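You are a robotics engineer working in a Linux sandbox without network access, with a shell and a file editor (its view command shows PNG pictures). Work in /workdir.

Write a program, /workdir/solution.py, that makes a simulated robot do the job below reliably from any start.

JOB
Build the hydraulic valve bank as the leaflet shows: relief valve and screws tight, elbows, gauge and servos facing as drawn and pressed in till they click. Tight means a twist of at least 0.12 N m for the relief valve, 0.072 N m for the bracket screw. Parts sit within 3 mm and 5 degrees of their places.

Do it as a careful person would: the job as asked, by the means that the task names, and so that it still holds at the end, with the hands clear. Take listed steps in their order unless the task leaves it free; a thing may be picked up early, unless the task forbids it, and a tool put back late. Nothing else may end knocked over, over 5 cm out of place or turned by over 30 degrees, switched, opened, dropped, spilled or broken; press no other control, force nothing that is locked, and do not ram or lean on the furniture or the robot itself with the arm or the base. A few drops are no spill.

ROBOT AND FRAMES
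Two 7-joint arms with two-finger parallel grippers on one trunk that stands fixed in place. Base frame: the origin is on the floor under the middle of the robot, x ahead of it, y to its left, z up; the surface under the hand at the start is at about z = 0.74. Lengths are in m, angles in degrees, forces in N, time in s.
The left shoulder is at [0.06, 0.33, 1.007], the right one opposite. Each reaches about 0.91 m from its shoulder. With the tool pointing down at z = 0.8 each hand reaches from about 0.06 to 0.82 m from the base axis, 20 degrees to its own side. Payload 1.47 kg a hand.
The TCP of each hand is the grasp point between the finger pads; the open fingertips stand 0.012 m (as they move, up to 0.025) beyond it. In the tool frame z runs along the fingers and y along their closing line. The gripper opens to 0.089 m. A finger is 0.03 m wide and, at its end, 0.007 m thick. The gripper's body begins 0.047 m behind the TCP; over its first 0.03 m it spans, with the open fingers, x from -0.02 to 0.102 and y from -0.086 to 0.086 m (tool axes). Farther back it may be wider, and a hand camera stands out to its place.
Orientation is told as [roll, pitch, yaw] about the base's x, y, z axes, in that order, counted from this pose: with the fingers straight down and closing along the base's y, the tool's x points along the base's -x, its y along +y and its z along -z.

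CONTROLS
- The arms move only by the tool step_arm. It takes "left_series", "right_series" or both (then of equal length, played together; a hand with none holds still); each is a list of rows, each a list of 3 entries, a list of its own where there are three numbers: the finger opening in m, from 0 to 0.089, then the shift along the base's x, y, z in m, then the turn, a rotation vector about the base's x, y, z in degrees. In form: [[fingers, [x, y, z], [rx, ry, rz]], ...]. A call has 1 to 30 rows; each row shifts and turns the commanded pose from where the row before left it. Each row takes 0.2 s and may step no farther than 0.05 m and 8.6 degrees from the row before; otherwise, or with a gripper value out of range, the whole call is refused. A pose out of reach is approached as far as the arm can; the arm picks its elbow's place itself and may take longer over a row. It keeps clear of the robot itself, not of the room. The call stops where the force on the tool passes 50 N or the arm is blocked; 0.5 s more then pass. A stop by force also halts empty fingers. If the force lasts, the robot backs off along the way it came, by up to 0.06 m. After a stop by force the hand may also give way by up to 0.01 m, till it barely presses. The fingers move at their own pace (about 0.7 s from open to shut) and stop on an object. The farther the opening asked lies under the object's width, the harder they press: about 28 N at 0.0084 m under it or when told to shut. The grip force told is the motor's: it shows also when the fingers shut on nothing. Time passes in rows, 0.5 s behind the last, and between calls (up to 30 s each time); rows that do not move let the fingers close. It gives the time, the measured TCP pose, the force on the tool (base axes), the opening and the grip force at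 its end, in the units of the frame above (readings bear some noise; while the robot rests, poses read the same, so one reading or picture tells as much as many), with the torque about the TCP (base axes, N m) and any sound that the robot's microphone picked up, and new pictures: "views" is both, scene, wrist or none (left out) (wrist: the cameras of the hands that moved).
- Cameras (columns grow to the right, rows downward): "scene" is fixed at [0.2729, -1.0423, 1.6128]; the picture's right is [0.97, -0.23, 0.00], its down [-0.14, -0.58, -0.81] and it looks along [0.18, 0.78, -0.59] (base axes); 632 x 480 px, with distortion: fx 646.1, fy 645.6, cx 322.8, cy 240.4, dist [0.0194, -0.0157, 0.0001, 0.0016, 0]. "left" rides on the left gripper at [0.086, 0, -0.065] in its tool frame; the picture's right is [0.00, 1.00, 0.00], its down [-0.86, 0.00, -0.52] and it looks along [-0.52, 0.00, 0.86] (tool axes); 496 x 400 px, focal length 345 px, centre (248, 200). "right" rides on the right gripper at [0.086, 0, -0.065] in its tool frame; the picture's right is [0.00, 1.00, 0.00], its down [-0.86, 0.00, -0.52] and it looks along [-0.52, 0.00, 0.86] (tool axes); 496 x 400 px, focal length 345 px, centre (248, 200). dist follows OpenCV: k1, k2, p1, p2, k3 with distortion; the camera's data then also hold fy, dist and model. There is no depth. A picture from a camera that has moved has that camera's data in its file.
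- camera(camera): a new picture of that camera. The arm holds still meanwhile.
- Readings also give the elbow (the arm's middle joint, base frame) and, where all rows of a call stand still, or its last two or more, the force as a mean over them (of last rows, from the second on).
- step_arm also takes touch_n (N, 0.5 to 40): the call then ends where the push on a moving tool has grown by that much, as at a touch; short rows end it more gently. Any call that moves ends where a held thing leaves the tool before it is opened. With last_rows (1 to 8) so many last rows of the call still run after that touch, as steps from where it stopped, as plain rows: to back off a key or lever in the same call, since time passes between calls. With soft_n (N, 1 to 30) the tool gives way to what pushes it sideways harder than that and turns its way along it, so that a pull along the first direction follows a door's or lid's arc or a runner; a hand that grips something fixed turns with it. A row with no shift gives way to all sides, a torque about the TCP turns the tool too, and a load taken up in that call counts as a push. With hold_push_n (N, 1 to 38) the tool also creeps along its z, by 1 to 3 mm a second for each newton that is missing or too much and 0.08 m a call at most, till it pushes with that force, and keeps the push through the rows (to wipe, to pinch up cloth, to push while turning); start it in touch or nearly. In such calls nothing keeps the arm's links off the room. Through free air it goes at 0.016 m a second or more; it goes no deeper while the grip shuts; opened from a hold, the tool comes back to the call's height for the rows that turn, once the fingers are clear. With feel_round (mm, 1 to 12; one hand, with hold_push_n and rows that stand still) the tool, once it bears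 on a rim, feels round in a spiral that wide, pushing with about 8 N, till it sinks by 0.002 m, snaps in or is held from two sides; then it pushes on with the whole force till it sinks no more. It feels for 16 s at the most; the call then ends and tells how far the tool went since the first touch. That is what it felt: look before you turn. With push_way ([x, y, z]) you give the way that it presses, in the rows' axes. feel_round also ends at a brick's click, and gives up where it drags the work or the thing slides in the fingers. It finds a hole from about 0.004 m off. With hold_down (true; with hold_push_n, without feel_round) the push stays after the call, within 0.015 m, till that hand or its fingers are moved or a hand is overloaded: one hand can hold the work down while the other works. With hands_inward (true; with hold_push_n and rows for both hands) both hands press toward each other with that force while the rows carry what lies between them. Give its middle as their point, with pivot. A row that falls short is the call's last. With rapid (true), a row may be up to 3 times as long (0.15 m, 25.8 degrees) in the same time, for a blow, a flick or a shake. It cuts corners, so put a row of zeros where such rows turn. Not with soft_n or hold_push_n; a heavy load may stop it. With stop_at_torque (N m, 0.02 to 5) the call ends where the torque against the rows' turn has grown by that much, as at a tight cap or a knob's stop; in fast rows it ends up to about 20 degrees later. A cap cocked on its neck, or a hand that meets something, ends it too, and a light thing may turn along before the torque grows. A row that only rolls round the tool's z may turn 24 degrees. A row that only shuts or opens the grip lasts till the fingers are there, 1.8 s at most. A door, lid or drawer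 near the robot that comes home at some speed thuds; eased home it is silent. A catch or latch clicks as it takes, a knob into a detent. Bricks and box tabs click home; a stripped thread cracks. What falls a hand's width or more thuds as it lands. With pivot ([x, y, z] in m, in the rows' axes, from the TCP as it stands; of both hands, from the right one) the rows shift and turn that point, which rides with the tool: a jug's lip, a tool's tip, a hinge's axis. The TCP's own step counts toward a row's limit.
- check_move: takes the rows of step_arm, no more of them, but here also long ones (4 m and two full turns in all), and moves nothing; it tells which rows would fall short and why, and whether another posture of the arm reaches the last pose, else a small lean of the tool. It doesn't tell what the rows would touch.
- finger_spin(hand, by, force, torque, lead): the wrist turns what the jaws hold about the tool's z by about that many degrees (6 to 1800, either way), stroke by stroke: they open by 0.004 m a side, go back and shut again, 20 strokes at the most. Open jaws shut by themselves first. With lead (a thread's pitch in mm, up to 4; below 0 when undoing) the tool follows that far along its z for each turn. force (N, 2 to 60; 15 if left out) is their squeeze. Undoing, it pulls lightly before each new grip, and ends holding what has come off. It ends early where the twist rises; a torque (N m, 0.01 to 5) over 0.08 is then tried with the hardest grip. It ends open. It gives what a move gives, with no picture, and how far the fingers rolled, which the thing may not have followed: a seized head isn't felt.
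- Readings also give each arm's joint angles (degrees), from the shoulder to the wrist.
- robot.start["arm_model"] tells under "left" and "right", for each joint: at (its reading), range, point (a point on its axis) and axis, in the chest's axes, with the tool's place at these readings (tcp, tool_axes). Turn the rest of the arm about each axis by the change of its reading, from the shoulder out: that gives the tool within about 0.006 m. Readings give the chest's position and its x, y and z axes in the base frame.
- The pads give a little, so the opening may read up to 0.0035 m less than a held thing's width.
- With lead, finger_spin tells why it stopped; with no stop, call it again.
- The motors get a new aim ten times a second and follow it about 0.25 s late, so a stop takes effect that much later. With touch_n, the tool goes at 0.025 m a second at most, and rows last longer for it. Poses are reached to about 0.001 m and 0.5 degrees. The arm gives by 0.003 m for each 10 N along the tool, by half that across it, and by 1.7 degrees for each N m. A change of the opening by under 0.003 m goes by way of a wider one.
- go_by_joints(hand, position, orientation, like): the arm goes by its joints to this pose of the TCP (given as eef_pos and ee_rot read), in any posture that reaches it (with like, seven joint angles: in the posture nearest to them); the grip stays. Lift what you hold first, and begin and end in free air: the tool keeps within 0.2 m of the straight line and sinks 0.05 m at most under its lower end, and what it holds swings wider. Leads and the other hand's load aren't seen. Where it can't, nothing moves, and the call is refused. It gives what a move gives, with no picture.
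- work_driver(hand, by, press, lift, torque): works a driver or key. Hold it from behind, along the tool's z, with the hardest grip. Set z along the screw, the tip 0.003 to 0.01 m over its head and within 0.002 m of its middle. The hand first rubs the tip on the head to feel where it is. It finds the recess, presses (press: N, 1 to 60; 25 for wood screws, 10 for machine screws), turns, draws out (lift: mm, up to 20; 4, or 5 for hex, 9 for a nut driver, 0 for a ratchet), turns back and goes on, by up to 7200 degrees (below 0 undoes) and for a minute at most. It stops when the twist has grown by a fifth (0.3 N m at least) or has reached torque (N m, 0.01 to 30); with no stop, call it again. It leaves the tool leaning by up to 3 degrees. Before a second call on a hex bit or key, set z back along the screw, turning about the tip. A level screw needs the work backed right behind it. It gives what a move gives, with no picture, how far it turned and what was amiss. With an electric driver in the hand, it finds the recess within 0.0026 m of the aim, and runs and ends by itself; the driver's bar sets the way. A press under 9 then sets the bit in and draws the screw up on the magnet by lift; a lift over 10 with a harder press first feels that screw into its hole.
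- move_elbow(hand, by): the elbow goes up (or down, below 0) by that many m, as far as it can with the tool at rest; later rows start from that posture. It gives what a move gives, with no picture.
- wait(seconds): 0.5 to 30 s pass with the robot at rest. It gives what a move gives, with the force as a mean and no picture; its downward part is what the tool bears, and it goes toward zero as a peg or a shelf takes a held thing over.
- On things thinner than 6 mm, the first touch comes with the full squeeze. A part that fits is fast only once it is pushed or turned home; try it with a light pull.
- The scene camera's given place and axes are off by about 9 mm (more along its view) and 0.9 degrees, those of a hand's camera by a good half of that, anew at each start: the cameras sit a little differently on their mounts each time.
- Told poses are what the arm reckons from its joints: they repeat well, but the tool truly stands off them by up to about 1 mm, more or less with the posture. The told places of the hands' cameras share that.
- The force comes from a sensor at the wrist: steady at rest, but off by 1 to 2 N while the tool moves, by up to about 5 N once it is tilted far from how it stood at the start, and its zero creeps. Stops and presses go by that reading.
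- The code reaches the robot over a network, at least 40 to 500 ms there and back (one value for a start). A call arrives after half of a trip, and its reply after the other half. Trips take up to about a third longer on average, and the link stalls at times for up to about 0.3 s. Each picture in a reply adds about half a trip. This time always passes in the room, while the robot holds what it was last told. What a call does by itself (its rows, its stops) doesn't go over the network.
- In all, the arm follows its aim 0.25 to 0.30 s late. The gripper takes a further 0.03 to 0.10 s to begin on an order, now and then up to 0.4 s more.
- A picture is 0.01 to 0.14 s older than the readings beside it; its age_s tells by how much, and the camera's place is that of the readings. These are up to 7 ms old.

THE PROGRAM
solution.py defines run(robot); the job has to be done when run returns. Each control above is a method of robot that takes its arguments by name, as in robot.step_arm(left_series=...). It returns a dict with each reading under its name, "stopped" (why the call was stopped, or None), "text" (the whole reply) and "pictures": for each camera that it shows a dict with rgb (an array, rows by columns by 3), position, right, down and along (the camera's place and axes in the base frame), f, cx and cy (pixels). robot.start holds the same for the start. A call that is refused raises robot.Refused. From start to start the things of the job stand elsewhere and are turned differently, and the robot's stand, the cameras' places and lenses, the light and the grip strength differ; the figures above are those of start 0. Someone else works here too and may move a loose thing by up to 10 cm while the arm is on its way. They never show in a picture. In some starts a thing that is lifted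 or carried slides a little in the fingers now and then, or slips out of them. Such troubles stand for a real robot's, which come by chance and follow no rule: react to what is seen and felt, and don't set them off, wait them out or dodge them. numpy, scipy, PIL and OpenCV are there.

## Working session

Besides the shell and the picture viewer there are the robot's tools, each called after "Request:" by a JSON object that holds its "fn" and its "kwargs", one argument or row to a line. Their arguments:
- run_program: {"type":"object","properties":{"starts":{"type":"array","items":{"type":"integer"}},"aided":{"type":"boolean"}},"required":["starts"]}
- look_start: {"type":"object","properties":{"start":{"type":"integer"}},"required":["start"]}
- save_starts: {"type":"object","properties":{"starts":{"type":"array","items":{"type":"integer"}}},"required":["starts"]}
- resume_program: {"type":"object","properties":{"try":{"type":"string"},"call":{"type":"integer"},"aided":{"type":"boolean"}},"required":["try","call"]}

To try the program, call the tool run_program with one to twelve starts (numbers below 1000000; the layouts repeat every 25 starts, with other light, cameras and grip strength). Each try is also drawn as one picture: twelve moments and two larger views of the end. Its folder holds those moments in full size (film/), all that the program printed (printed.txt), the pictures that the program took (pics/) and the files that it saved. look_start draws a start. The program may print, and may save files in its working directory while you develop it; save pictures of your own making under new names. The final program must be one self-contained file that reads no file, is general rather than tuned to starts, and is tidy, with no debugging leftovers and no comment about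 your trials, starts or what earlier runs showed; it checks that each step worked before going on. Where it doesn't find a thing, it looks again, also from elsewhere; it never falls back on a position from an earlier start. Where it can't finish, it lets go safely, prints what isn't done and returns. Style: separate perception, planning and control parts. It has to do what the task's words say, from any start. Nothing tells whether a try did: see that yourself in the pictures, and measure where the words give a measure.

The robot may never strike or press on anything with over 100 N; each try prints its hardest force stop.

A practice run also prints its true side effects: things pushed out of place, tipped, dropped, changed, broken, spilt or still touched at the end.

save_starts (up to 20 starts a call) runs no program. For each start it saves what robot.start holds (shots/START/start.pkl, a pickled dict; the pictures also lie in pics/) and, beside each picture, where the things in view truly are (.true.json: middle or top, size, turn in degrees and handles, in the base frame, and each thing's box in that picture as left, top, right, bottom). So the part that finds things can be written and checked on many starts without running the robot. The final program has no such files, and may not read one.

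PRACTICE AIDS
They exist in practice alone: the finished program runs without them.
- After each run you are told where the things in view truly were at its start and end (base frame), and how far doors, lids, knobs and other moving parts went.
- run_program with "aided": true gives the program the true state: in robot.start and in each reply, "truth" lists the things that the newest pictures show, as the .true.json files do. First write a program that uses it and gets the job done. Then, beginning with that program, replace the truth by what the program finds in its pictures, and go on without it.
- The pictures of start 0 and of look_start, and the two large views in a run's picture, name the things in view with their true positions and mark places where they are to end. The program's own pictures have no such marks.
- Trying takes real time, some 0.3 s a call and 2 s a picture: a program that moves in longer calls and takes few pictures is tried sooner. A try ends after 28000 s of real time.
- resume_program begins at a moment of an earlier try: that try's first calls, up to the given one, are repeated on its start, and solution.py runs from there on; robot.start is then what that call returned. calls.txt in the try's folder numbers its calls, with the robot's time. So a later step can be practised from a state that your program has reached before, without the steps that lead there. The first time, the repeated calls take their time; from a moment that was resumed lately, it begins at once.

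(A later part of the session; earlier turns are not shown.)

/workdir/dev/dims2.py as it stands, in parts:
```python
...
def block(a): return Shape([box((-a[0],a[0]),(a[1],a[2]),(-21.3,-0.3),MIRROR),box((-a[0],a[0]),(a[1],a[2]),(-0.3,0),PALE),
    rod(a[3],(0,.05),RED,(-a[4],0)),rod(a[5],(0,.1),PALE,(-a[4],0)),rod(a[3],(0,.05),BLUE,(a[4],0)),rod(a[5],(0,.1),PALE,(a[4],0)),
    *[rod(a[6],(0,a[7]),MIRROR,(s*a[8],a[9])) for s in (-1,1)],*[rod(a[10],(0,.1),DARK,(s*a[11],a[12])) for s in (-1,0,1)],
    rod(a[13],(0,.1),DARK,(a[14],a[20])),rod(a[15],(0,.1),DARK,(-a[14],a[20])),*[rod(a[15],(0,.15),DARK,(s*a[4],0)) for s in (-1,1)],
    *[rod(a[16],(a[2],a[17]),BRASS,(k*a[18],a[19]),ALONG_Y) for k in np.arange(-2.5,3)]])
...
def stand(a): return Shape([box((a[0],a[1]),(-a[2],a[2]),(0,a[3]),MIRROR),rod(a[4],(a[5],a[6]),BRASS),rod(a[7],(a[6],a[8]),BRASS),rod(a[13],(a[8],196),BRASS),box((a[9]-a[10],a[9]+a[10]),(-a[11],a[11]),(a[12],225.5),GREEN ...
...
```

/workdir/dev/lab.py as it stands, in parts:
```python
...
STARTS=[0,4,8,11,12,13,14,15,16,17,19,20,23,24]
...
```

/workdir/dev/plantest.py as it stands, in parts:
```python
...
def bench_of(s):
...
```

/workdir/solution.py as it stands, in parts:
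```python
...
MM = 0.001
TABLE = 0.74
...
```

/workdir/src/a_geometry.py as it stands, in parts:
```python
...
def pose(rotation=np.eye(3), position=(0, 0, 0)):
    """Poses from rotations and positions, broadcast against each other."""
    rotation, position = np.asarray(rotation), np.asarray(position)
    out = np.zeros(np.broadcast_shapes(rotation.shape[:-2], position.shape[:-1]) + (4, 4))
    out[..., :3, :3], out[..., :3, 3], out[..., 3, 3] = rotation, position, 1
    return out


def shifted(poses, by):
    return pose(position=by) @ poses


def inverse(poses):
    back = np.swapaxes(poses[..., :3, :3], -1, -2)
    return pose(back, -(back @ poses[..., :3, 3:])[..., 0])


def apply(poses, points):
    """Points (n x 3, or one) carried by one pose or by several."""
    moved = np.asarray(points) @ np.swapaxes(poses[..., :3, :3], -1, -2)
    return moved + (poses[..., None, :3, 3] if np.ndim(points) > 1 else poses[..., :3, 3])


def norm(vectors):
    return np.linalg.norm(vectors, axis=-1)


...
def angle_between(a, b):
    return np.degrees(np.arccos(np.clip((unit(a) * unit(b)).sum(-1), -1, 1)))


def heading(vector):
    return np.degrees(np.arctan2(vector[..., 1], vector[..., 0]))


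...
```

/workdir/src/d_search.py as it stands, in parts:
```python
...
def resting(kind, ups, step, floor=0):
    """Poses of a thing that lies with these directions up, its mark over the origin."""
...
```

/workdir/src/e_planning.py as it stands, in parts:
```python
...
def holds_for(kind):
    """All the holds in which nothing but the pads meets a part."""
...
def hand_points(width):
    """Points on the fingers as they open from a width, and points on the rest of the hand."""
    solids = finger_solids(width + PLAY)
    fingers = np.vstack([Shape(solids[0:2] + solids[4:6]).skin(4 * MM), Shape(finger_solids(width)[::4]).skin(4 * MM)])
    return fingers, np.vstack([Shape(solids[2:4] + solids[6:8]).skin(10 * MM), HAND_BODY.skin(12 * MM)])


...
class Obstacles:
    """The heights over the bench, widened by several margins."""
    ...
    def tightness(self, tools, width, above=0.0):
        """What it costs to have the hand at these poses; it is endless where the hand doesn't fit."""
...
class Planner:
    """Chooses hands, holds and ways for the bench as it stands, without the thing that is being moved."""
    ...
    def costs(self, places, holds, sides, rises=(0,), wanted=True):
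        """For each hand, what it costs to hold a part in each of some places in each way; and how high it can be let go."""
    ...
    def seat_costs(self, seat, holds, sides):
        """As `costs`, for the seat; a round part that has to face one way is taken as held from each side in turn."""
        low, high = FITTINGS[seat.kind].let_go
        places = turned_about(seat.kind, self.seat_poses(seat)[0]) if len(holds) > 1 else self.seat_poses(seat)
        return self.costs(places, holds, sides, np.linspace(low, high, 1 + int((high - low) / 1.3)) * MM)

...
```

View /workdir/start0/pics/000_scene.png

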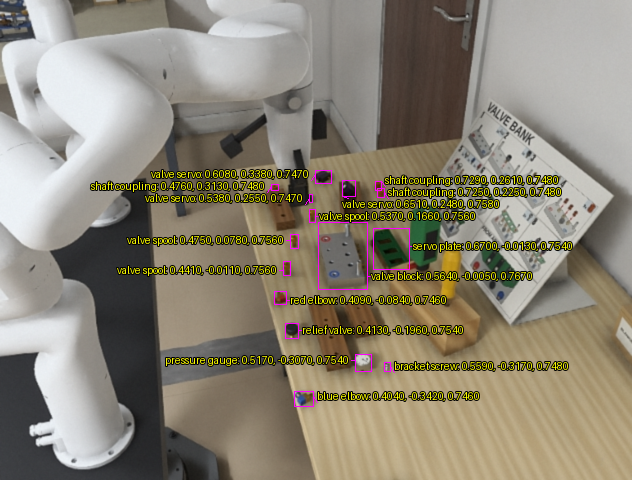

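```bash
cd /workdir; cat > dev/elb.py <<'E'
import sys; sys.argv=sys.argv[:1]; __name__='x'
exec(open('dev/plantest.py').read())
W,C=bench_of(8)
for seat in SEATS[:8]:
    t=[t for t in W.loose if t.kind is seat.kind][0]; W.loose.remove(t); W.fit(seat,pose(position=np.multiply(seat.place,MM)))
for seat in SEATS[8:10]:
    t=[t for t in W.loose if t.kind is seat.kind][0]; print(seat.name,t.pose[2,:3],t.pose[:3,3])
    P=Planner(W,C,t); H=holds_for(t.kind); print(len(H))
    tk=P.costs(t.pose[None],H,C)[0]; ft,ri=P.seat_costs(seat,H,C)
    for i,h in enumerate(H):
        a=min(tk[s][0,i] for s in C); b=min(ft[s][0,i] for s in C)
        sl=angle_between(h.tool[:3,2],-Z); tl=angle_between((t.pose@h.tool)[:3,2],-Z)
        if 15<sl<45 and tl<67 and h.width>0.02 and (np.isfinite(a) or np.isfinite(b)):
            print(f"{sl:.0f} {tl:.0f} camup {(t.pose@h.tool)[2,0]:.1f}",apply(inverse(h.tool),np.array([0,-4.55,11.7])*MM)*1000,f"{a:.1f} {b:.1f} {ri[0,i]*1000:.1f}")
E
python dev/elb.py | head -90
```

```text
blue elbow [-1. -0.  0.] [ 0.69 -0.16  0.75]
1296
25 65 camup 0.9 [ 0.    0.   19.48] inf 1.8 4.1
25 65 camup 0.9 [ 0.    0.   20.98] inf 1.3 2.8
25 65 camup 0.9 [ 8.    0.   18.48] inf 3.3 1.4
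25 65 camup 0.9 [11.    0.   19.98] inf 0.4 0.0
30 60 camup 0.9 [ 0.    0.   20.98] inf 2.4 5.5
30 60 camup 0.9 [ 8.    0.   18.48] inf 1.9 4.1
30 60 camup 0.9 [11.    0.   19.98] inf 1.0 1.4
40 50 camup 0.8 [11.    0.   19.98] inf 2.3 4.1
25 65 camup -0.9 [ 0.    0.   19.48] inf 1.8 4.1
25 65 camup -0.9 [-0.    0.   20.98] inf 1.3 2.8
25 65 camup -0.9 [-8.    0.   18.48] inf 3.3 1.4
25 65 camup -0.9 [-11.     0.    19.98] inf 0.4 0.0
25 65 camup -0.9 [-12.5    0.    20.48] inf 0.4 0.0
25 65 camup -0.9 [-13.     0.    21.48] inf 0.4 0.0
30 60 camup -0.9 [-0.    0.   20.98] inf 2.4 5.5
30 60 camup -0.9 [-8.    0.   18.48] inf 1.9 4.1
30 60 camup -0.9 [-11.     0.    19.98] inf 1.0 1.4
30 60 camup -0.9 [-12.5    0.    20.48] inf 0.5 0.0
30 60 camup -0.9 [-13.     0.    21.48] inf 0.5 0.0
40 50 camup -0.8 [-11.     0.    19.98] inf 2.3 4.1
40 50 camup -0.8 [-12.5    0.    20.48] inf 1.9 2.8
40 50 camup -0.8 [-13.     0.    21.48] inf 1.9 2.8
25 65 camup 0.9 [ 0.97  0.   19.57] inf 1.8 4.1
25 65 camup 0.9 [ 0.97  0.   21.57] inf 1.3 2.8
25 65 camup 0.9 [ 0.97  0.   23.07] inf 0.8 1.4
25 65 camup 0.9 [ 8.97  0.   20.57] inf 0.4 0.0
25 65 camup 0.9 [11.97  0.   22.07] inf 0.4 0.0
25 65 camup 0.9 [-10.03   0.    22.07] inf 4.3 4.1
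30 60 camup 0.9 [ 1.15  0.   21.47] inf 1.9 4.1
30 60 camup 0.9 [ 1.15  0.   22.97] inf 1.5 2.8
30 60 camup 0.9 [ 9.15  0.   20.47] inf 1.0 1.4
30 60 camup 0.9 [12.15  0.   21.97] inf 0.5 0.0
40 50 camup 0.8 [ 9.48  0.   20.24] inf 2.8 5.5
40 50 camup 0.8 [12.48  0.   21.74] inf 1.9 2.8
25 65 camup -0.9 [-0.97  0.   19.57] inf 1.8 4.1
25 65 camup -0.9 [-0.97  0.   21.57] inf 1.3 2.8
25 65 camup -0.9 [-0.97  0.   23.07] inf 0.8 1.4
25 65 camup -0.9 [-8.97  0.   20.57] inf 0.4 0.0
25 65 camup -0.9 [10.03  0.   22.07] inf 4.3 4.1
25 65 camup -0.9 [-11.97   0.    22.07] inf 0.4 0.0
25 65 camup -0.9 [-13.47   0.    22.57] inf 0.4 0.0
25 65 camup -0.9 [-13.97   0.    23.57] inf 0.4 0.0
30 60 camup -0.9 [-1.15  0.   21.47] inf 1.9 4.1
30 60 camup -0.9 [-1.15  0.   22.97] inf 1.5 2.8
30 60 camup -0.9 [-9.15  0.   20.47] inf 1.0 1.4
30 60 camup -0.9 [-12.15   0.    21.97] inf 0.5 0.0
30 60 camup -0.9 [-13.65   0.    22.47] inf 0.5 0.0
30 60 camup -0.9 [-14.15   0.    23.47] inf 0.5 0.0
40 50 camup -0.8 [-9.48  0.   20.24] inf 2.8 5.5
40 50 camup -0.8 [-12.48   0.    21.74] inf 1.9 2.8
40 50 camup -0.8 [-13.98   0.    22.24] inf 1.4 1.4
40 50 camup -0.8 [-14.48   0.    23.24] inf 0.9 0.0
red elbow [-1. -0.  0.] [ 0.53 -0.3   0.75]
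1296
25 65 camup 0.9 [-0.    0.   17.48] inf 1.4 2.8
25 65 camup 0.9 [ 0.    0.   19.48] inf 0.9 1.4
25 65 camup 0.9 [ 0.    0.   20.98] inf 0.4 0.0
25 65 camup 0.9 [ 8.    0.   18.48] inf 2.9 0.0
25 65 camup 0.9 [-8.    0.   18.48] inf 2.3 5.5
25 65 camup 0.9 [11.    0.   19.98] inf 3.4 1.4
25 65 camup 0.9 [-11.     0.    19.98] inf 4.3 4.1
25 65 camup 0.9 [-12.5    0.    20.48] inf 3.9 2.8
25 65 camup 0.9 [-13.     0.    21.48] inf 3.9 2.8
30 60 camup 0.9 [ 0.    0.   17.48] inf 2.0 4.1
30 60 camup 0.9 [ 0.    0.   19.48] inf 1.6 2.8
30 60 camup 0.9 [ 0.    0.   20.98] inf 1.1 1.4
30 60 camup 0.9 [ 8.    0.   18.48] inf 1.3 0.0
30 60 camup 0.9 [11.    0.   19.98] inf 0.6 0.0
30 60 camup 0.9 [-12.5    0.    20.48] inf 5.0 5.5
30 60 camup 0.9 [-13.     0.    21.48] inf 4.5 4.1
40 50 camup 0.8 [ 0.    0.   17.48] inf 3.0 5.5
40 50 camup 0.8 [ 0.    0.   19.48] inf 2.5 4.1
40 50 camup 0.8 [ 0.    0.   20.98] inf 2.0 2.8
40 50 camup 0.8 [ 8.    0.   18.48] inf 1.1 0.0
40 50 camup 0.8 [11.    0.   19.98] inf 1.1 0.0
25 65 camup -0.9 [ 0.    0.   17.48] inf 1.4 2.8
25 65 camup -0.9 [ 0.    0.   19.48] inf 0.9 1.4
25 65 camup -0.9 [-0.    0.   20.98] inf 0.4 0.0
25 65 camup -0.9 [ 8.    0.   18.48] inf 2.3 5.5
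25 65 camup -0.9 [-8.    0.   18.48] inf 2.9 0.0
25 65 camup -0.9 [11.    0.   19.98] inf 4.3 4.1
25 65 camup -0.9 [-11.     0.    19.98] inf 3.4 1.4
25 65 camup -0.9 [-12.5    0.    20.48] inf 2.9 0.0
25 65 camup -0.9 [-13.     0.    21.48] inf 1.1 0.0
30 60 camup -0.9 [-0.    0.   17.48] inf 2.0 4.1
30 60 camup -0.9 [ 0.    0.   19.48] inf 1.6 2.8
30 60 camup -0.9 [-0.    0.   20.98] inf 1.1 1.4
30 60 camup -0.9 [-8.    0.   18.48] inf 1.3 0.0
```

```bash
cd /workdir; cat > dev/elb.py <<'E'
import sys; sys.argv=sys.argv[:1]; __name__='x'
exec(open('dev/plantest.py').read())
O=Obstacles(np.full((1200,1700),TABLE,np.float32))
for up in ((1,0,0),(0,-1,0),(0,0,-1)):
  w=shifted(resting(RED_ELBOW,[up],360)[0],[0.5,0,0]); print(up,w[:3,3])
  for h in holds_for(RED_ELBOW):
    T=w@h.tool; sl=angle_between(h.tool[:3,2],-Z); tl=angle_between(T[:3,2],-Z)
    if tl<67 and abs(T[2,1])<.1 and sl<95 and T[2,0]>0.6:
        f,b=hand_points(h.width)
        lo=(apply(T,f)[:,2].min()-TABLE)*1000,(apply(T,b)[:,2].min()-TABLE)*1000
        if lo[0]>-1.5: print(f"w{h.width*1000:.0f} sl{sl:.0f} tl{tl:.0f}",apply(inverse(h.tool),np.array([0,-4.55,11.7])*MM)*1000,np.round(lo,1),O.tightness(T[None],h.width))
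E
python dev/elb.py | head -90
```

```text
(1, 0, 0) [0.51 0.   0.75]
w21 sl25 tl65 [-11.     0.    19.98] [-0.3  5.9] [inf]
w21 sl25 tl65 [-12.5    0.    20.48] [1.3 7.5] [0.]
w21 sl25 tl65 [-13.     0.    21.48] [2.2 8.4] [0.]
w21 sl30 tl60 [-11.     0.    19.98] [-0.4 12.7] [inf]
w21 sl30 tl60 [-12.5    0.    20.48] [ 1.1 14.2] [0.]
w21 sl30 tl60 [-13.     0.    21.48] [ 2.1 15.2] [0.]
w21 sl40 tl50 [-11.     0.    19.98] [-0.6 17.1] [inf]
w21 sl40 tl50 [-12.5    0.    20.48] [ 0.9 18.5] [0.]
w21 sl40 tl50 [-13.     0.    21.48] [ 1.9 19.6] [0.]
w21 sl50 tl40 [-11.     0.    19.98] [-0.6 21.1] [inf]
w21 sl50 tl40 [-12.5    0.    20.48] [ 0.8 22.4] [inf]
w21 sl50 tl40 [-13.     0.    21.48] [ 1.9 23.5] [0.]
w21 sl25 tl65 [-10.03   0.    22.07] [-0.3  5.9] [inf]
w21 sl25 tl65 [-11.53   0.    22.57] [1.3 7.5] [0.]
w21 sl25 tl65 [-12.03   0.    23.57] [2.2 8.4] [0.]
w21 sl30 tl60 [-9.85  0.   21.97] [-0.4 12.7] [inf]
w21 sl30 tl60 [-11.35   0.    22.47] [ 1.1 14.2] [0.]
w21 sl30 tl60 [-11.85   0.    23.47] [ 2.1 15.2] [0.]
w21 sl40 tl50 [-9.52  0.   21.74] [-0.6 17.1] [inf]
w21 sl40 tl50 [-11.02   0.    22.24] [ 0.9 18.5] [0.]
w21 sl40 tl50 [-11.52   0.    23.24] [ 1.9 19.6] [0.]
w21 sl50 tl40 [-9.24  0.   21.46] [-0.6 21.1] [inf]
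w21 sl50 tl40 [-10.74   0.    21.96] [ 0.8 22.4] [inf]
w21 sl50 tl40 [-11.24   0.    22.96] [ 1.9 23.5] [0.]
(0, -1, 0) [ 0.5  -0.01  0.75]
w12 sl25 tl65 [-6.75  0.   18.26] [-0.3  5.9] [inf]
w12 sl25 tl65 [-8.25  0.   18.76] [1.3 7.5] [0.]
w12 sl25 tl65 [-8.75  0.   19.76] [2.1 8.3] [0.]
w12 sl30 tl60 [-6.91  0.   17.9 ] [-0.5 12.5] [inf]
w12 sl30 tl60 [-8.41  0.   18.4 ] [ 1.1 14.1] [0.]
w12 sl30 tl60 [-8.91  0.   19.4 ] [ 2. 15.] [0.]
w12 sl40 tl50 [-7.32  0.   17.22] [-0.6 16.9] [inf]
w12 sl40 tl50 [-8.82  0.   17.72] [ 0.8 18.3] [0.]
w12 sl40 tl50 [-9.32  0.   18.72] [ 1.8 19.4] [0.]
w12 sl50 tl40 [-7.85  0.   16.62] [-0.6 20.9] [inf]
w12 sl50 tl40 [-9.35  0.   17.12] [ 0.7 22.2] [inf]
w12 sl50 tl40 [-9.85  0.   18.12] [ 1.8 23.3] [0.]
(0, 0, -1) [0.5  0.   0.76]
```

```bash
cd /workdir; ls runs | tail -50 | tr '\n' ' '; grep -l finger_spin runs/*/calls.txt; grep -rh -i "rolled" runs/*/*.txt | cut -c1-400 | head -20; cat dev/base.py | head -70
```

```text
002_start1 004_start0 005_start1 006_start1 006_start3 006_start7 007_start7 008_start7 009_start7 010_start7 011_start7 012_start7 013_start7 014_start7 015_start7 016_start7 017_start7 018_start7 019_start7 020_start0 020_start12 021_start0 021_start12 022_start11 022_start13 022_start14 022_start15 022_start16 022_start17 022_start19 022_start20 022_start23 022_start24 022_start4 022_start8 runs/008_start7/calls.txt
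runs/009_start7/calls.txt
runs/013_start7/calls.txt
runs/014_start7/calls.txt
runs/015_start7/calls.txt
runs/016_start7/calls.txt
runs/017_start7/calls.txt
runs/019_start7/calls.txt
spin: t86.0 p[0.5325 0.0185 0.7938] r[-0.8, -0.1, 174.3] f[0.  0.  0.3] tq[0.   0.01 0.  ] gap0.0344 g0.0 fingers rolled: 900.0 | strokes: 6
spin: t110.8 p[0.5324 0.0191 0.7931] r[-0.7, 0.7, -119.7] f[-0.3  0.2  0.3] tq[-0.03 -0.04  0.  ] gap0.0344 g0.0 fingers rolled: 167.0 | strokes: 4 | stopped: the twist at the wrist rose to the torque asked for
spin t168.8 e(-0.2,0.8,-1.3) f[0.3 0.  1.3] tz0.0 g0.0 fingers rolled: 0.0|strokes: 0|stopped: the jaws are shut, and hold nothing
spin t222.5 e(-4.8,1.9,5.9) f[0.  0.1 0.4] tz-0.01 g0.0144 fingers rolled: 720.0|strokes: 5
spin t272.1 e(-5.0,2.1,4.4) f[0.1 0.1 0.3] tz0.0 g0.0144 fingers rolled: 720.0|strokes: 6
spin t321.8 e(-7.3,2.3,3.7) f[-0.1  0.2  1.3] tz0.0 g0.0144 fingers rolled: 720.0|strokes: 6
spin t334.9 e(-6.3,2.1,3.9) f[0.1 0.1 0.2] tz0.0 g0.0148 fingers rolled: 18.0|strokes: 2|stopped: the twist at the wrist rose to the torque asked for
spin: t405.3 p[ 0.5775 -0.0333  0.8236] r[0.3, 0.2, -94.2] f[0.5 0.2 1. ] tq[-0.05  0.09  0.  ] gap0.0156 g0.0 fingers rolled: 153.0 | strokes: 4 | stopped: the twist at the wrist rose to the torque asked for
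['fingers rolled: 2.0', 'strokes: 2', 'stopped: the twist at the wrist rose to the torque asked for']
['fingers rolled: 2.0', 'strokes: 2', 'stopped: the twist at the wrist rose to the torque asked for']
['fingers rolled: 1.0', 'strokes: 2', 'stopped: the twist at the wrist rose to the torque asked for']
['chest axes: [[1.0, 0.0, 0.0], [0.0, 1.0, 0.0], [0.0, 0.0, 1.0]]', 'fingers rolled: 180.0', 'strokes: 3']
['chest axes: [[1.0, 0.0, 0.0], [0.0, 1.0, 0.0], [0.0, 0.0, 1.0]]', 'fingers rolled: 180.0', 'strokes: 2']
['chest axes: [[1.0, 0.0, 0.0], [0.0, 1.0, 0.0], [0.0, 0.0, 1.0]]', 'fingers rolled: 180.0', 'strokes: 2']
import numpy as np, cv2, math, pickle, time
from scipy.spatial.transform import Rotation as Rot
np.set_printoptions(precision=4, suppress=True, linewidth=150)
R0 = np.diag([-1., 1., -1.])
def ori(rpy): return Rot.from_euler('xyz', rpy, degrees=True).as_matrix() @ R0
def rpy(R): return Rot.from_matrix(R @ R0).as_euler('xyz', degrees=True)
def rz(a): return Rot.from_euler('z', a, degrees=True).as_matrix()
def ry(a): return Rot.from_euler('y', a, degrees=True).as_matrix()
def rx(a): return Rot.from_euler('x', a, degrees=True).as_matrix()
def wrap(a): return (a+180)%360-180
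CAM = np.array([0.086,0,-0.065]); ALONG=np.array([-0.517,0,0.856])
class Arm:
    def __init__(s, robot, name):
        s.robot, s.name = robot, name
        s.take(robot.start); s.grip = s.gap
    def take(s, r):
        n = s.name
        s.r = r
        s.p = np.array(r[n+'_eef_pos']); s.R = ori(r[n+'_ee_rot']); s.gap = r[n+'_finger_gap']; s.f = np.array(r[n+'_force'])
        s.q = np.array(r[n+'_joint angles']); s.t=np.array(r[n+'_wrist_torque'])
        return r
    def show(s, tag=''):
        extra=[l for l in s.r['text'].split('\n') if not l.startswith(('left','right','chest','time_s','truth'))]
        print(f"{tag}: t{s.r['time_s']} p{s.p} r{s.r[s.name+'_ee_rot']} f{s.f} tq{s.t} gap{s.gap} g{s.r[s.name+'_gripper_force']}", ' | '.join(extra))
    def step(s, rows, **kw):
        return s.take(s.robot.step_arm(**{s.name+'_series': rows}, **kw))
    def by(s, d=(0,0,0), rv=(0,0,0), grip=None, lin=0.04, ang=8, n=None, **kw):
        if grip is not None: s.grip = grip
        d=np.array(d,float); rv=np.array(rv,float)
        n = n or max(1, int(np.ceil(max(np.linalg.norm(d)/lin, np.linalg.norm(rv)/ang))))
        row = [min(s.grip,0.089), (d/n).tolist(), (rv/n).tolist()]
        while n > 0:
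            r = s.step([row]*min(n,30), **kw); n -= 30
            if r['stopped']: break
        return r
    def go(s, p, R=None, **kw):
        d = np.array(p) - s.p
        rv = np.zeros(3) if R is None else Rot.from_matrix(R @ s.R.T).as_rotvec(degrees=True)
        r = s.by(d, rv, **kw)
        if r['stopped'] or np.linalg.norm(s.p-p)>0.004: s.show('SHORT of %s'%np.array(p))
        return r
    def jgo(s, p, R, like=None):
        kw={} if like is None else {'like':[float(x) for x in like]}
        try:
            return s.take(s.robot.go_by_joints(hand=s.name, position=[float(x) for x in p], orientation=rpy(R).tolist(), **kw))
        except s.robot.Refused as e:
            print('REFUSED', e); return None
    def fingers(s, g): return s.by(grip=g)
    def pic(s): return s.robot.camera(camera=s.name)['pictures'][s.name]
    def aim(s, target, yaw, pitch, dist):
        R = ori([0,pitch,yaw])
        return np.array(target) - R@ALONG*dist - R@CAM, R
def truth(robot, name):
    return [t for t in robot.start['truth'] if t['name']==name]
def tip(g): return -0.0299+np.sqrt(0.055**2-(g/2-0.009)**2)
class Blk:
    def __init__(s,c,yaw):
        s.yaw=yaw; s.R=rz(yaw); s.o=np.array([c[0],c[1],0.762])-s.R@[0,0.0285,0]
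    def at(s,x,y,z=0): return s.o+s.R@np.array([x,y,z])/1000
def pick(a,xy,ztip,w,yaw,op=None,grip=0.0,up=0.86):
    op=op or w+0.016
    R=ori([0,0,yaw]); z=ztip+tip(w)
    a.go([xy[0],xy[1],up],R,grip=op)
    a.go([xy[0],xy[1],z+0.02],R); a.go([xy[0],xy[1],z],R,lin=0.01); a.show('down')
    a.fingers(grip); a.show('shut')
    a.by([0,0,up-z]); a.show('up')
def put(a,p,ztcp,yaw,clear,push=8,feel=4,up=0.86):
    R=ori([0,0,yaw])
    a.go([p[0],p[1],up],R); a.go([p[0],p[1],ztcp+clear+0.003],R); a.go([p[0],p[1],ztcp+clear+0.003],R); a.show('over')
    a.by([0,0,-clear-0.005],lin=0.002,touch_n=3); a.show('touch %.1f'%((a.p[2]-ztcp)*1000))
```

```bash
cd /workdir; cat > dev/elb.py <<'E'
import sys; sys.argv=sys.argv[:1]; __name__='x'
exec(open('dev/plantest.py').read())
for s in STARTS:
    W,C=bench_of(s)
    if not W.stand: continue
    d=apply(W.stand.pose,np.array([[0,0,0],[83,0,0]])*MM)
    print(s,W.block.pose[:2,3],f"{heading(W.block.pose[:3,0]):.0f}",[ (norm((d-apply(W.block.pose,np.array(p)*MM))[:,:2])*1000).round().tolist() for p in ((21,0,0),(67,50,0),(-67,50,0))],d[0,:2],'up',[(t.kind.name[:3],np.round(t.pose[2,:3],1).tolist()) for t in W.loose if t.kind in (SERVO,RED_ELBOW,BLUE_ELBOW) and abs(t.pose[2,0])<0.97])
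print(C['left'].low,C['left'].high)
E
python dev/elb.py; grep -n "finger_spin" runs/009_start7/calls.txt | cut -c1-300; ls runs/009_start7
```

```text
0 [0.54 0.  ] -96 [[281.0, 205.0], [214.0, 137.0], [331.0, 248.0]] [ 0.69 -0.25] up [('ser', [0.8, 0.1, 0.6]), ('red', [-0.0, -1.0, -0.0]), ('blu', [-0.0, -1.0, 0.0])]
4 [ 0.64 -0.03] -91 [[261.0, 197.0], [193.0, 131.0], [303.0, 224.0]] [ 0.82 -0.24] up [('blu', [-0.1, 1.0, 0.1])]
8 [ 0.57 -0.03] 79 [[337.0, 256.0], [399.0, 319.0], [283.0, 212.0]] [ 0.63 -0.34] up []
11 [ 0.58 -0.06] -113 [[326.0, 244.0], [259.0, 178.0], [346.0, 265.0]] [ 0.75 -0.35] up [('red', [-0.7, 0.5, 0.5])]
12 [ 0.48 -0.39] -92 [[347.0, 278.0], [321.0, 244.0], [446.0, 373.0]] [ 0.38 -0.75] up []
13 [0.58 0.01] -86 [[293.0, 226.0], [234.0, 162.0], [366.0, 288.0]] [ 0.7  -0.27] up [('blu', [0.0, -1.0, -0.0])]
14 [0.61 0.06] 53 [[277.0, 207.0], [343.0, 269.0], [299.0, 250.0]] [ 0.75 -0.17] up []
15 [0.53 0.  ] -90 [[327.0, 264.0], [262.0, 196.0], [384.0, 308.0]] [ 0.71 -0.29] up []
16 [ 0.51 -0.07] -93 [[330.0, 269.0], [262.0, 201.0], [375.0, 300.0]] [ 0.72 -0.35] up [('red', [0.5, 0.7, 0.5]), ('blu', [0.0, -1.0, -0.0])]
17 [0.53 0.07] -102 [[350.0, 267.0], [283.0, 202.0], [402.0, 326.0]] [ 0.67 -0.27] up [('ser', [0.0, 0.1, 1.0])]
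19 [0.69 0.01] 87 [[361.0, 281.0], [424.0, 343.0], [312.0, 229.0]] [ 0.82 -0.31] up []
20 [ 0.57 -0.05] -90 [[326.0, 257.0], [262.0, 190.0], [388.0, 309.0]] [ 0.74 -0.35] up [('red', [-0.0, -1.0, 0.0])]
23 [0.61 0.01] 8 [[324.0, 255.0], [365.0, 289.0], [402.0, 342.0]] [ 0.75 -0.28] up [('ser', [0.0, -0.4, 0.9]), ('blu', [-0.0, -1.0, 0.1])]
[-167. -108. -167.   33. -167.  -87. -167.] [167. 110. 167. 173. 167. 170. 167.]
14:14 86.0 s finger_spin
16:16 110.8 s finger_spin
calls.txt
film
film.png
pics
printed.txt
solution.py
```

```bash
cd /workdir; cut -c1-200 runs/009_start7/printed.txt | tail -12; grep -n "spin" runs/009_start7/solution.py; for r in 013 014 015 016 017; do echo $r; grep -n "spin" runs/${r}_start7/solution.py | cut -c1-220; cut -c1-220 runs/${r}_start7/printed.txt | tail -7; done
```

```text
2 -137.1 0.7878 [-3.4 -3.  23.1] 0.3 None []
3 -143.6 0.7878 [-3.  -1.6 23.7] 0.22 None []
4 -149.3 0.7879 [ 0.1 -0.5 22.1] 0.38 None []
5 -155.2 0.7879 [-0.1 -1.5 24. ] 0.37 None []
6 -161.2 0.7878 [ 1.  -2.4 25.2] 0.36 None []
7 -167.3 0.7878 [ 2.4 -2.  24.9] 0.36 None []
8 -173.4 0.7881 [ 4.3 -1.9 24.2] 0.31 None []
9 -179.2 0.7878 [ 6.  -2.8 23.6] 0.41 None []
10 174.8 0.7881 [ 5.9 -5.1 25.9] 0.45 None []
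11 168.4 0.788 [ 1.5 -1.7 25.6] 0.16 None []
12 162.6 0.7878 [ 2.1 -4.2 25.6] 0.33 None []
13 156.4 0.7877 [ 2.7 -6.5 26. ] 0.37 None []
013
125:        R.take(robot.finger_spin(hand='right',by=900,force=30,torque=0.09,lead=0.8)); brief(R,'spin',zt,P)
push t140.4 e(1.0,-1.5,-0.4) f[-1.5  0.6  7.6] tz-0.07 g0.048 
    valve block [0.569, 0.035, 0.767] y-96.0 t0; servo plate [0.586, 0.032, 0.794] y-96.0 t0
BAD PICK: t158.8 p[ 0.474  -0.3332  0.779 ] r[-0.3, -0.3, -0.2] f[1.  0.4 1.6] tq[-0.05  0.15  0.  ] gap0.0 g22.2 stopped in row 1 (right hand): the held thing left the tool; the commanded pose is now the measured one
screw: t158.8 p[ 0.474  -0.3332  0.779 ] r[-0.3, -0.3, -0.2] f[1.  0.4 1.6] tq[-0.05  0.15  0.  ] gap0.0 g22.2 stopped in row 1 (right hand): the held thing left the tool; the commanded pose is now the measured one
touch t165.9 e(-0.2,0.8,-1.3) f[0.  0.2 1.2] tz0.01 g0.0 
spin t168.8 e(-0.2,0.8,-1.3) f[0.3 0.  1.3] tz0.0 g0.0 fingers rolled: 0.0|strokes: 0|stopped: the jaws are shut, and hold nothing
    valve block [0.569, 0.035, 0.767] y-96.0 t0; servo plate [0.586, 0.032, 0.794] y-96.0 t0
014
122:        R.take(robot.finger_spin(hand='right',by=720,force=30,torque=0.09,lead=0.8)); brief(R,'spin',zt,P)
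    valve block [0.566, 0.036, 0.767] y-97.0 t0; bracket screw [0.579, -0.033, 0.798] y-24.0 t0
spin t272.1 e(-5.0,2.1,4.4) f[0.1 0.1 0.3] tz0.0 g0.0144 fingers rolled: 720.0|strokes: 6
    valve block [0.565, 0.036, 0.767] y-97.0 t0; bracket screw [0.579, -0.033, 0.796] y-23.0 t0
spin t321.8 e(-7.3,2.3,3.7) f[-0.1  0.2  1.3] tz0.0 g0.0144 fingers rolled: 720.0|strokes: 6
    valve block [0.565, 0.036, 0.767] y-97.0 t0; bracket screw [0.577, -0.033, 0.794] y-24.0 t0
spin t334.9 e(-6.3,2.1,3.9) f[0.1 0.1 0.2] tz0.0 g0.0148 fingers rolled: 18.0|strokes: 2|stopped: the twist at the wrist rose to the torque asked for
    valve block [0.572, 0.037, 0.767] y-103.0 t0; bracket screw [0.578, -0.033, 0.794] y-51.0 t0
015
10 -141.5 [0.1 0.1 0.6] 0.2 0.09 [([0.566, 0.028, 0.767], -107.0), ([0.532, 0.017, 0.767], -108.0)]
11 -143.6 [-1.9  2.2  1.3] 0.11 0.09 [([0.566, 0.027, 0.767], -109.0), ([0.532, 0.017, 0.767], -109.0)]
0 -140.3 [ 0.9 -1.6  0.6] -0.15 -0.08 [([0.567, 0.027, 0.767], -106.0), ([0.534, 0.015, 0.767], -106.0)]
1 -136.1 [-1.7 -0.1  0.9] -0.1 0.01 [([0.564, 0.032, 0.767], -102.0), ([0.532, 0.017, 0.767], -102.0)]
2 -132.2 [ 1.1 -1.3  0.7] -0.17 -0.08 [([0.565, 0.032, 0.767], -99.0), ([0.534, 0.015, 0.767], -98.0)]
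3 -128.1 [-1.4  0.   0.9] -0.16 -0.01 [([0.562, 0.035, 0.767], -95.0), ([0.532, 0.016, 0.767], -94.0)]
4 -124.4 [ 0.3 -2.2  0.4] -0.16 -0.07 [([0.563, 0.035, 0.767], -92.0), ([0.534, 0.015, 0.767], -91.0)]
016
12 130.2 [0.6 0.  0.7] -0.01 0.0088 [([0.565, 0.035], -98.0)] False
13 126.4 [0.7 0.  0.6] -0.02 0.0088 [([0.565, 0.035], -98.0)] False
0 130.3 [0.6 0.5 0.7] -0.01 0.0088 [([0.565, 0.035], -98.0)] False
1 134.0 [0.7 0.3 0.7] 0.01 0.0088 [([0.565, 0.035], -98.0)] False
2 138.0 [0.8 0.2 0.7] 0.0 0.0088 [([0.565, 0.035], -98.0)] False
3 142.0 [0.4 0.5 0.7] -0.01 0.0088 [([0.565, 0.035], -98.0)] False
4 146.2 [0.7 0.4 0.6] -0.01 0.0088 [([0.565, 0.035], -98.0)] False
017
117:        R.take(robot.finger_spin(hand='right',by=720,force=15,torque=0.05,lead=0.8)); R.show('spin')
11 -142.0 [0.6 0.6 0.6] 0.03 0.0088 27.0 {'v': -98.0, 'b': -50.0} False
12 -146.1 [ 1.8 -0.1  0.7] 0.04 0.0088 28.2 {'v': -98.0, 'b': -50.0} False
13 -149.8 [-1.4  0.6  1.6] 0.0 0.0088 28.1 {'v': -97.0, 'b': -51.0} False
0 -146.3 [1.1 1.4 0.4] -0.07 0.0088 27.9 {'v': -97.0, 'b': -50.0} False
1 -142.2 [0.5 0.  0.6] -0.01 0.0088 28.6 {'v': -97.0, 'b': -49.0} False
2 -138.2 [ 0.8 -0.1  0.6] -0.03 0.0088 28.1 {'v': -97.0, 'b': -49.0} False
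3 -134.1 [0.7 0.2 0.4] -0.05 0.0088 27.7 {'v': -97.0, 'b': -48.0} False
```

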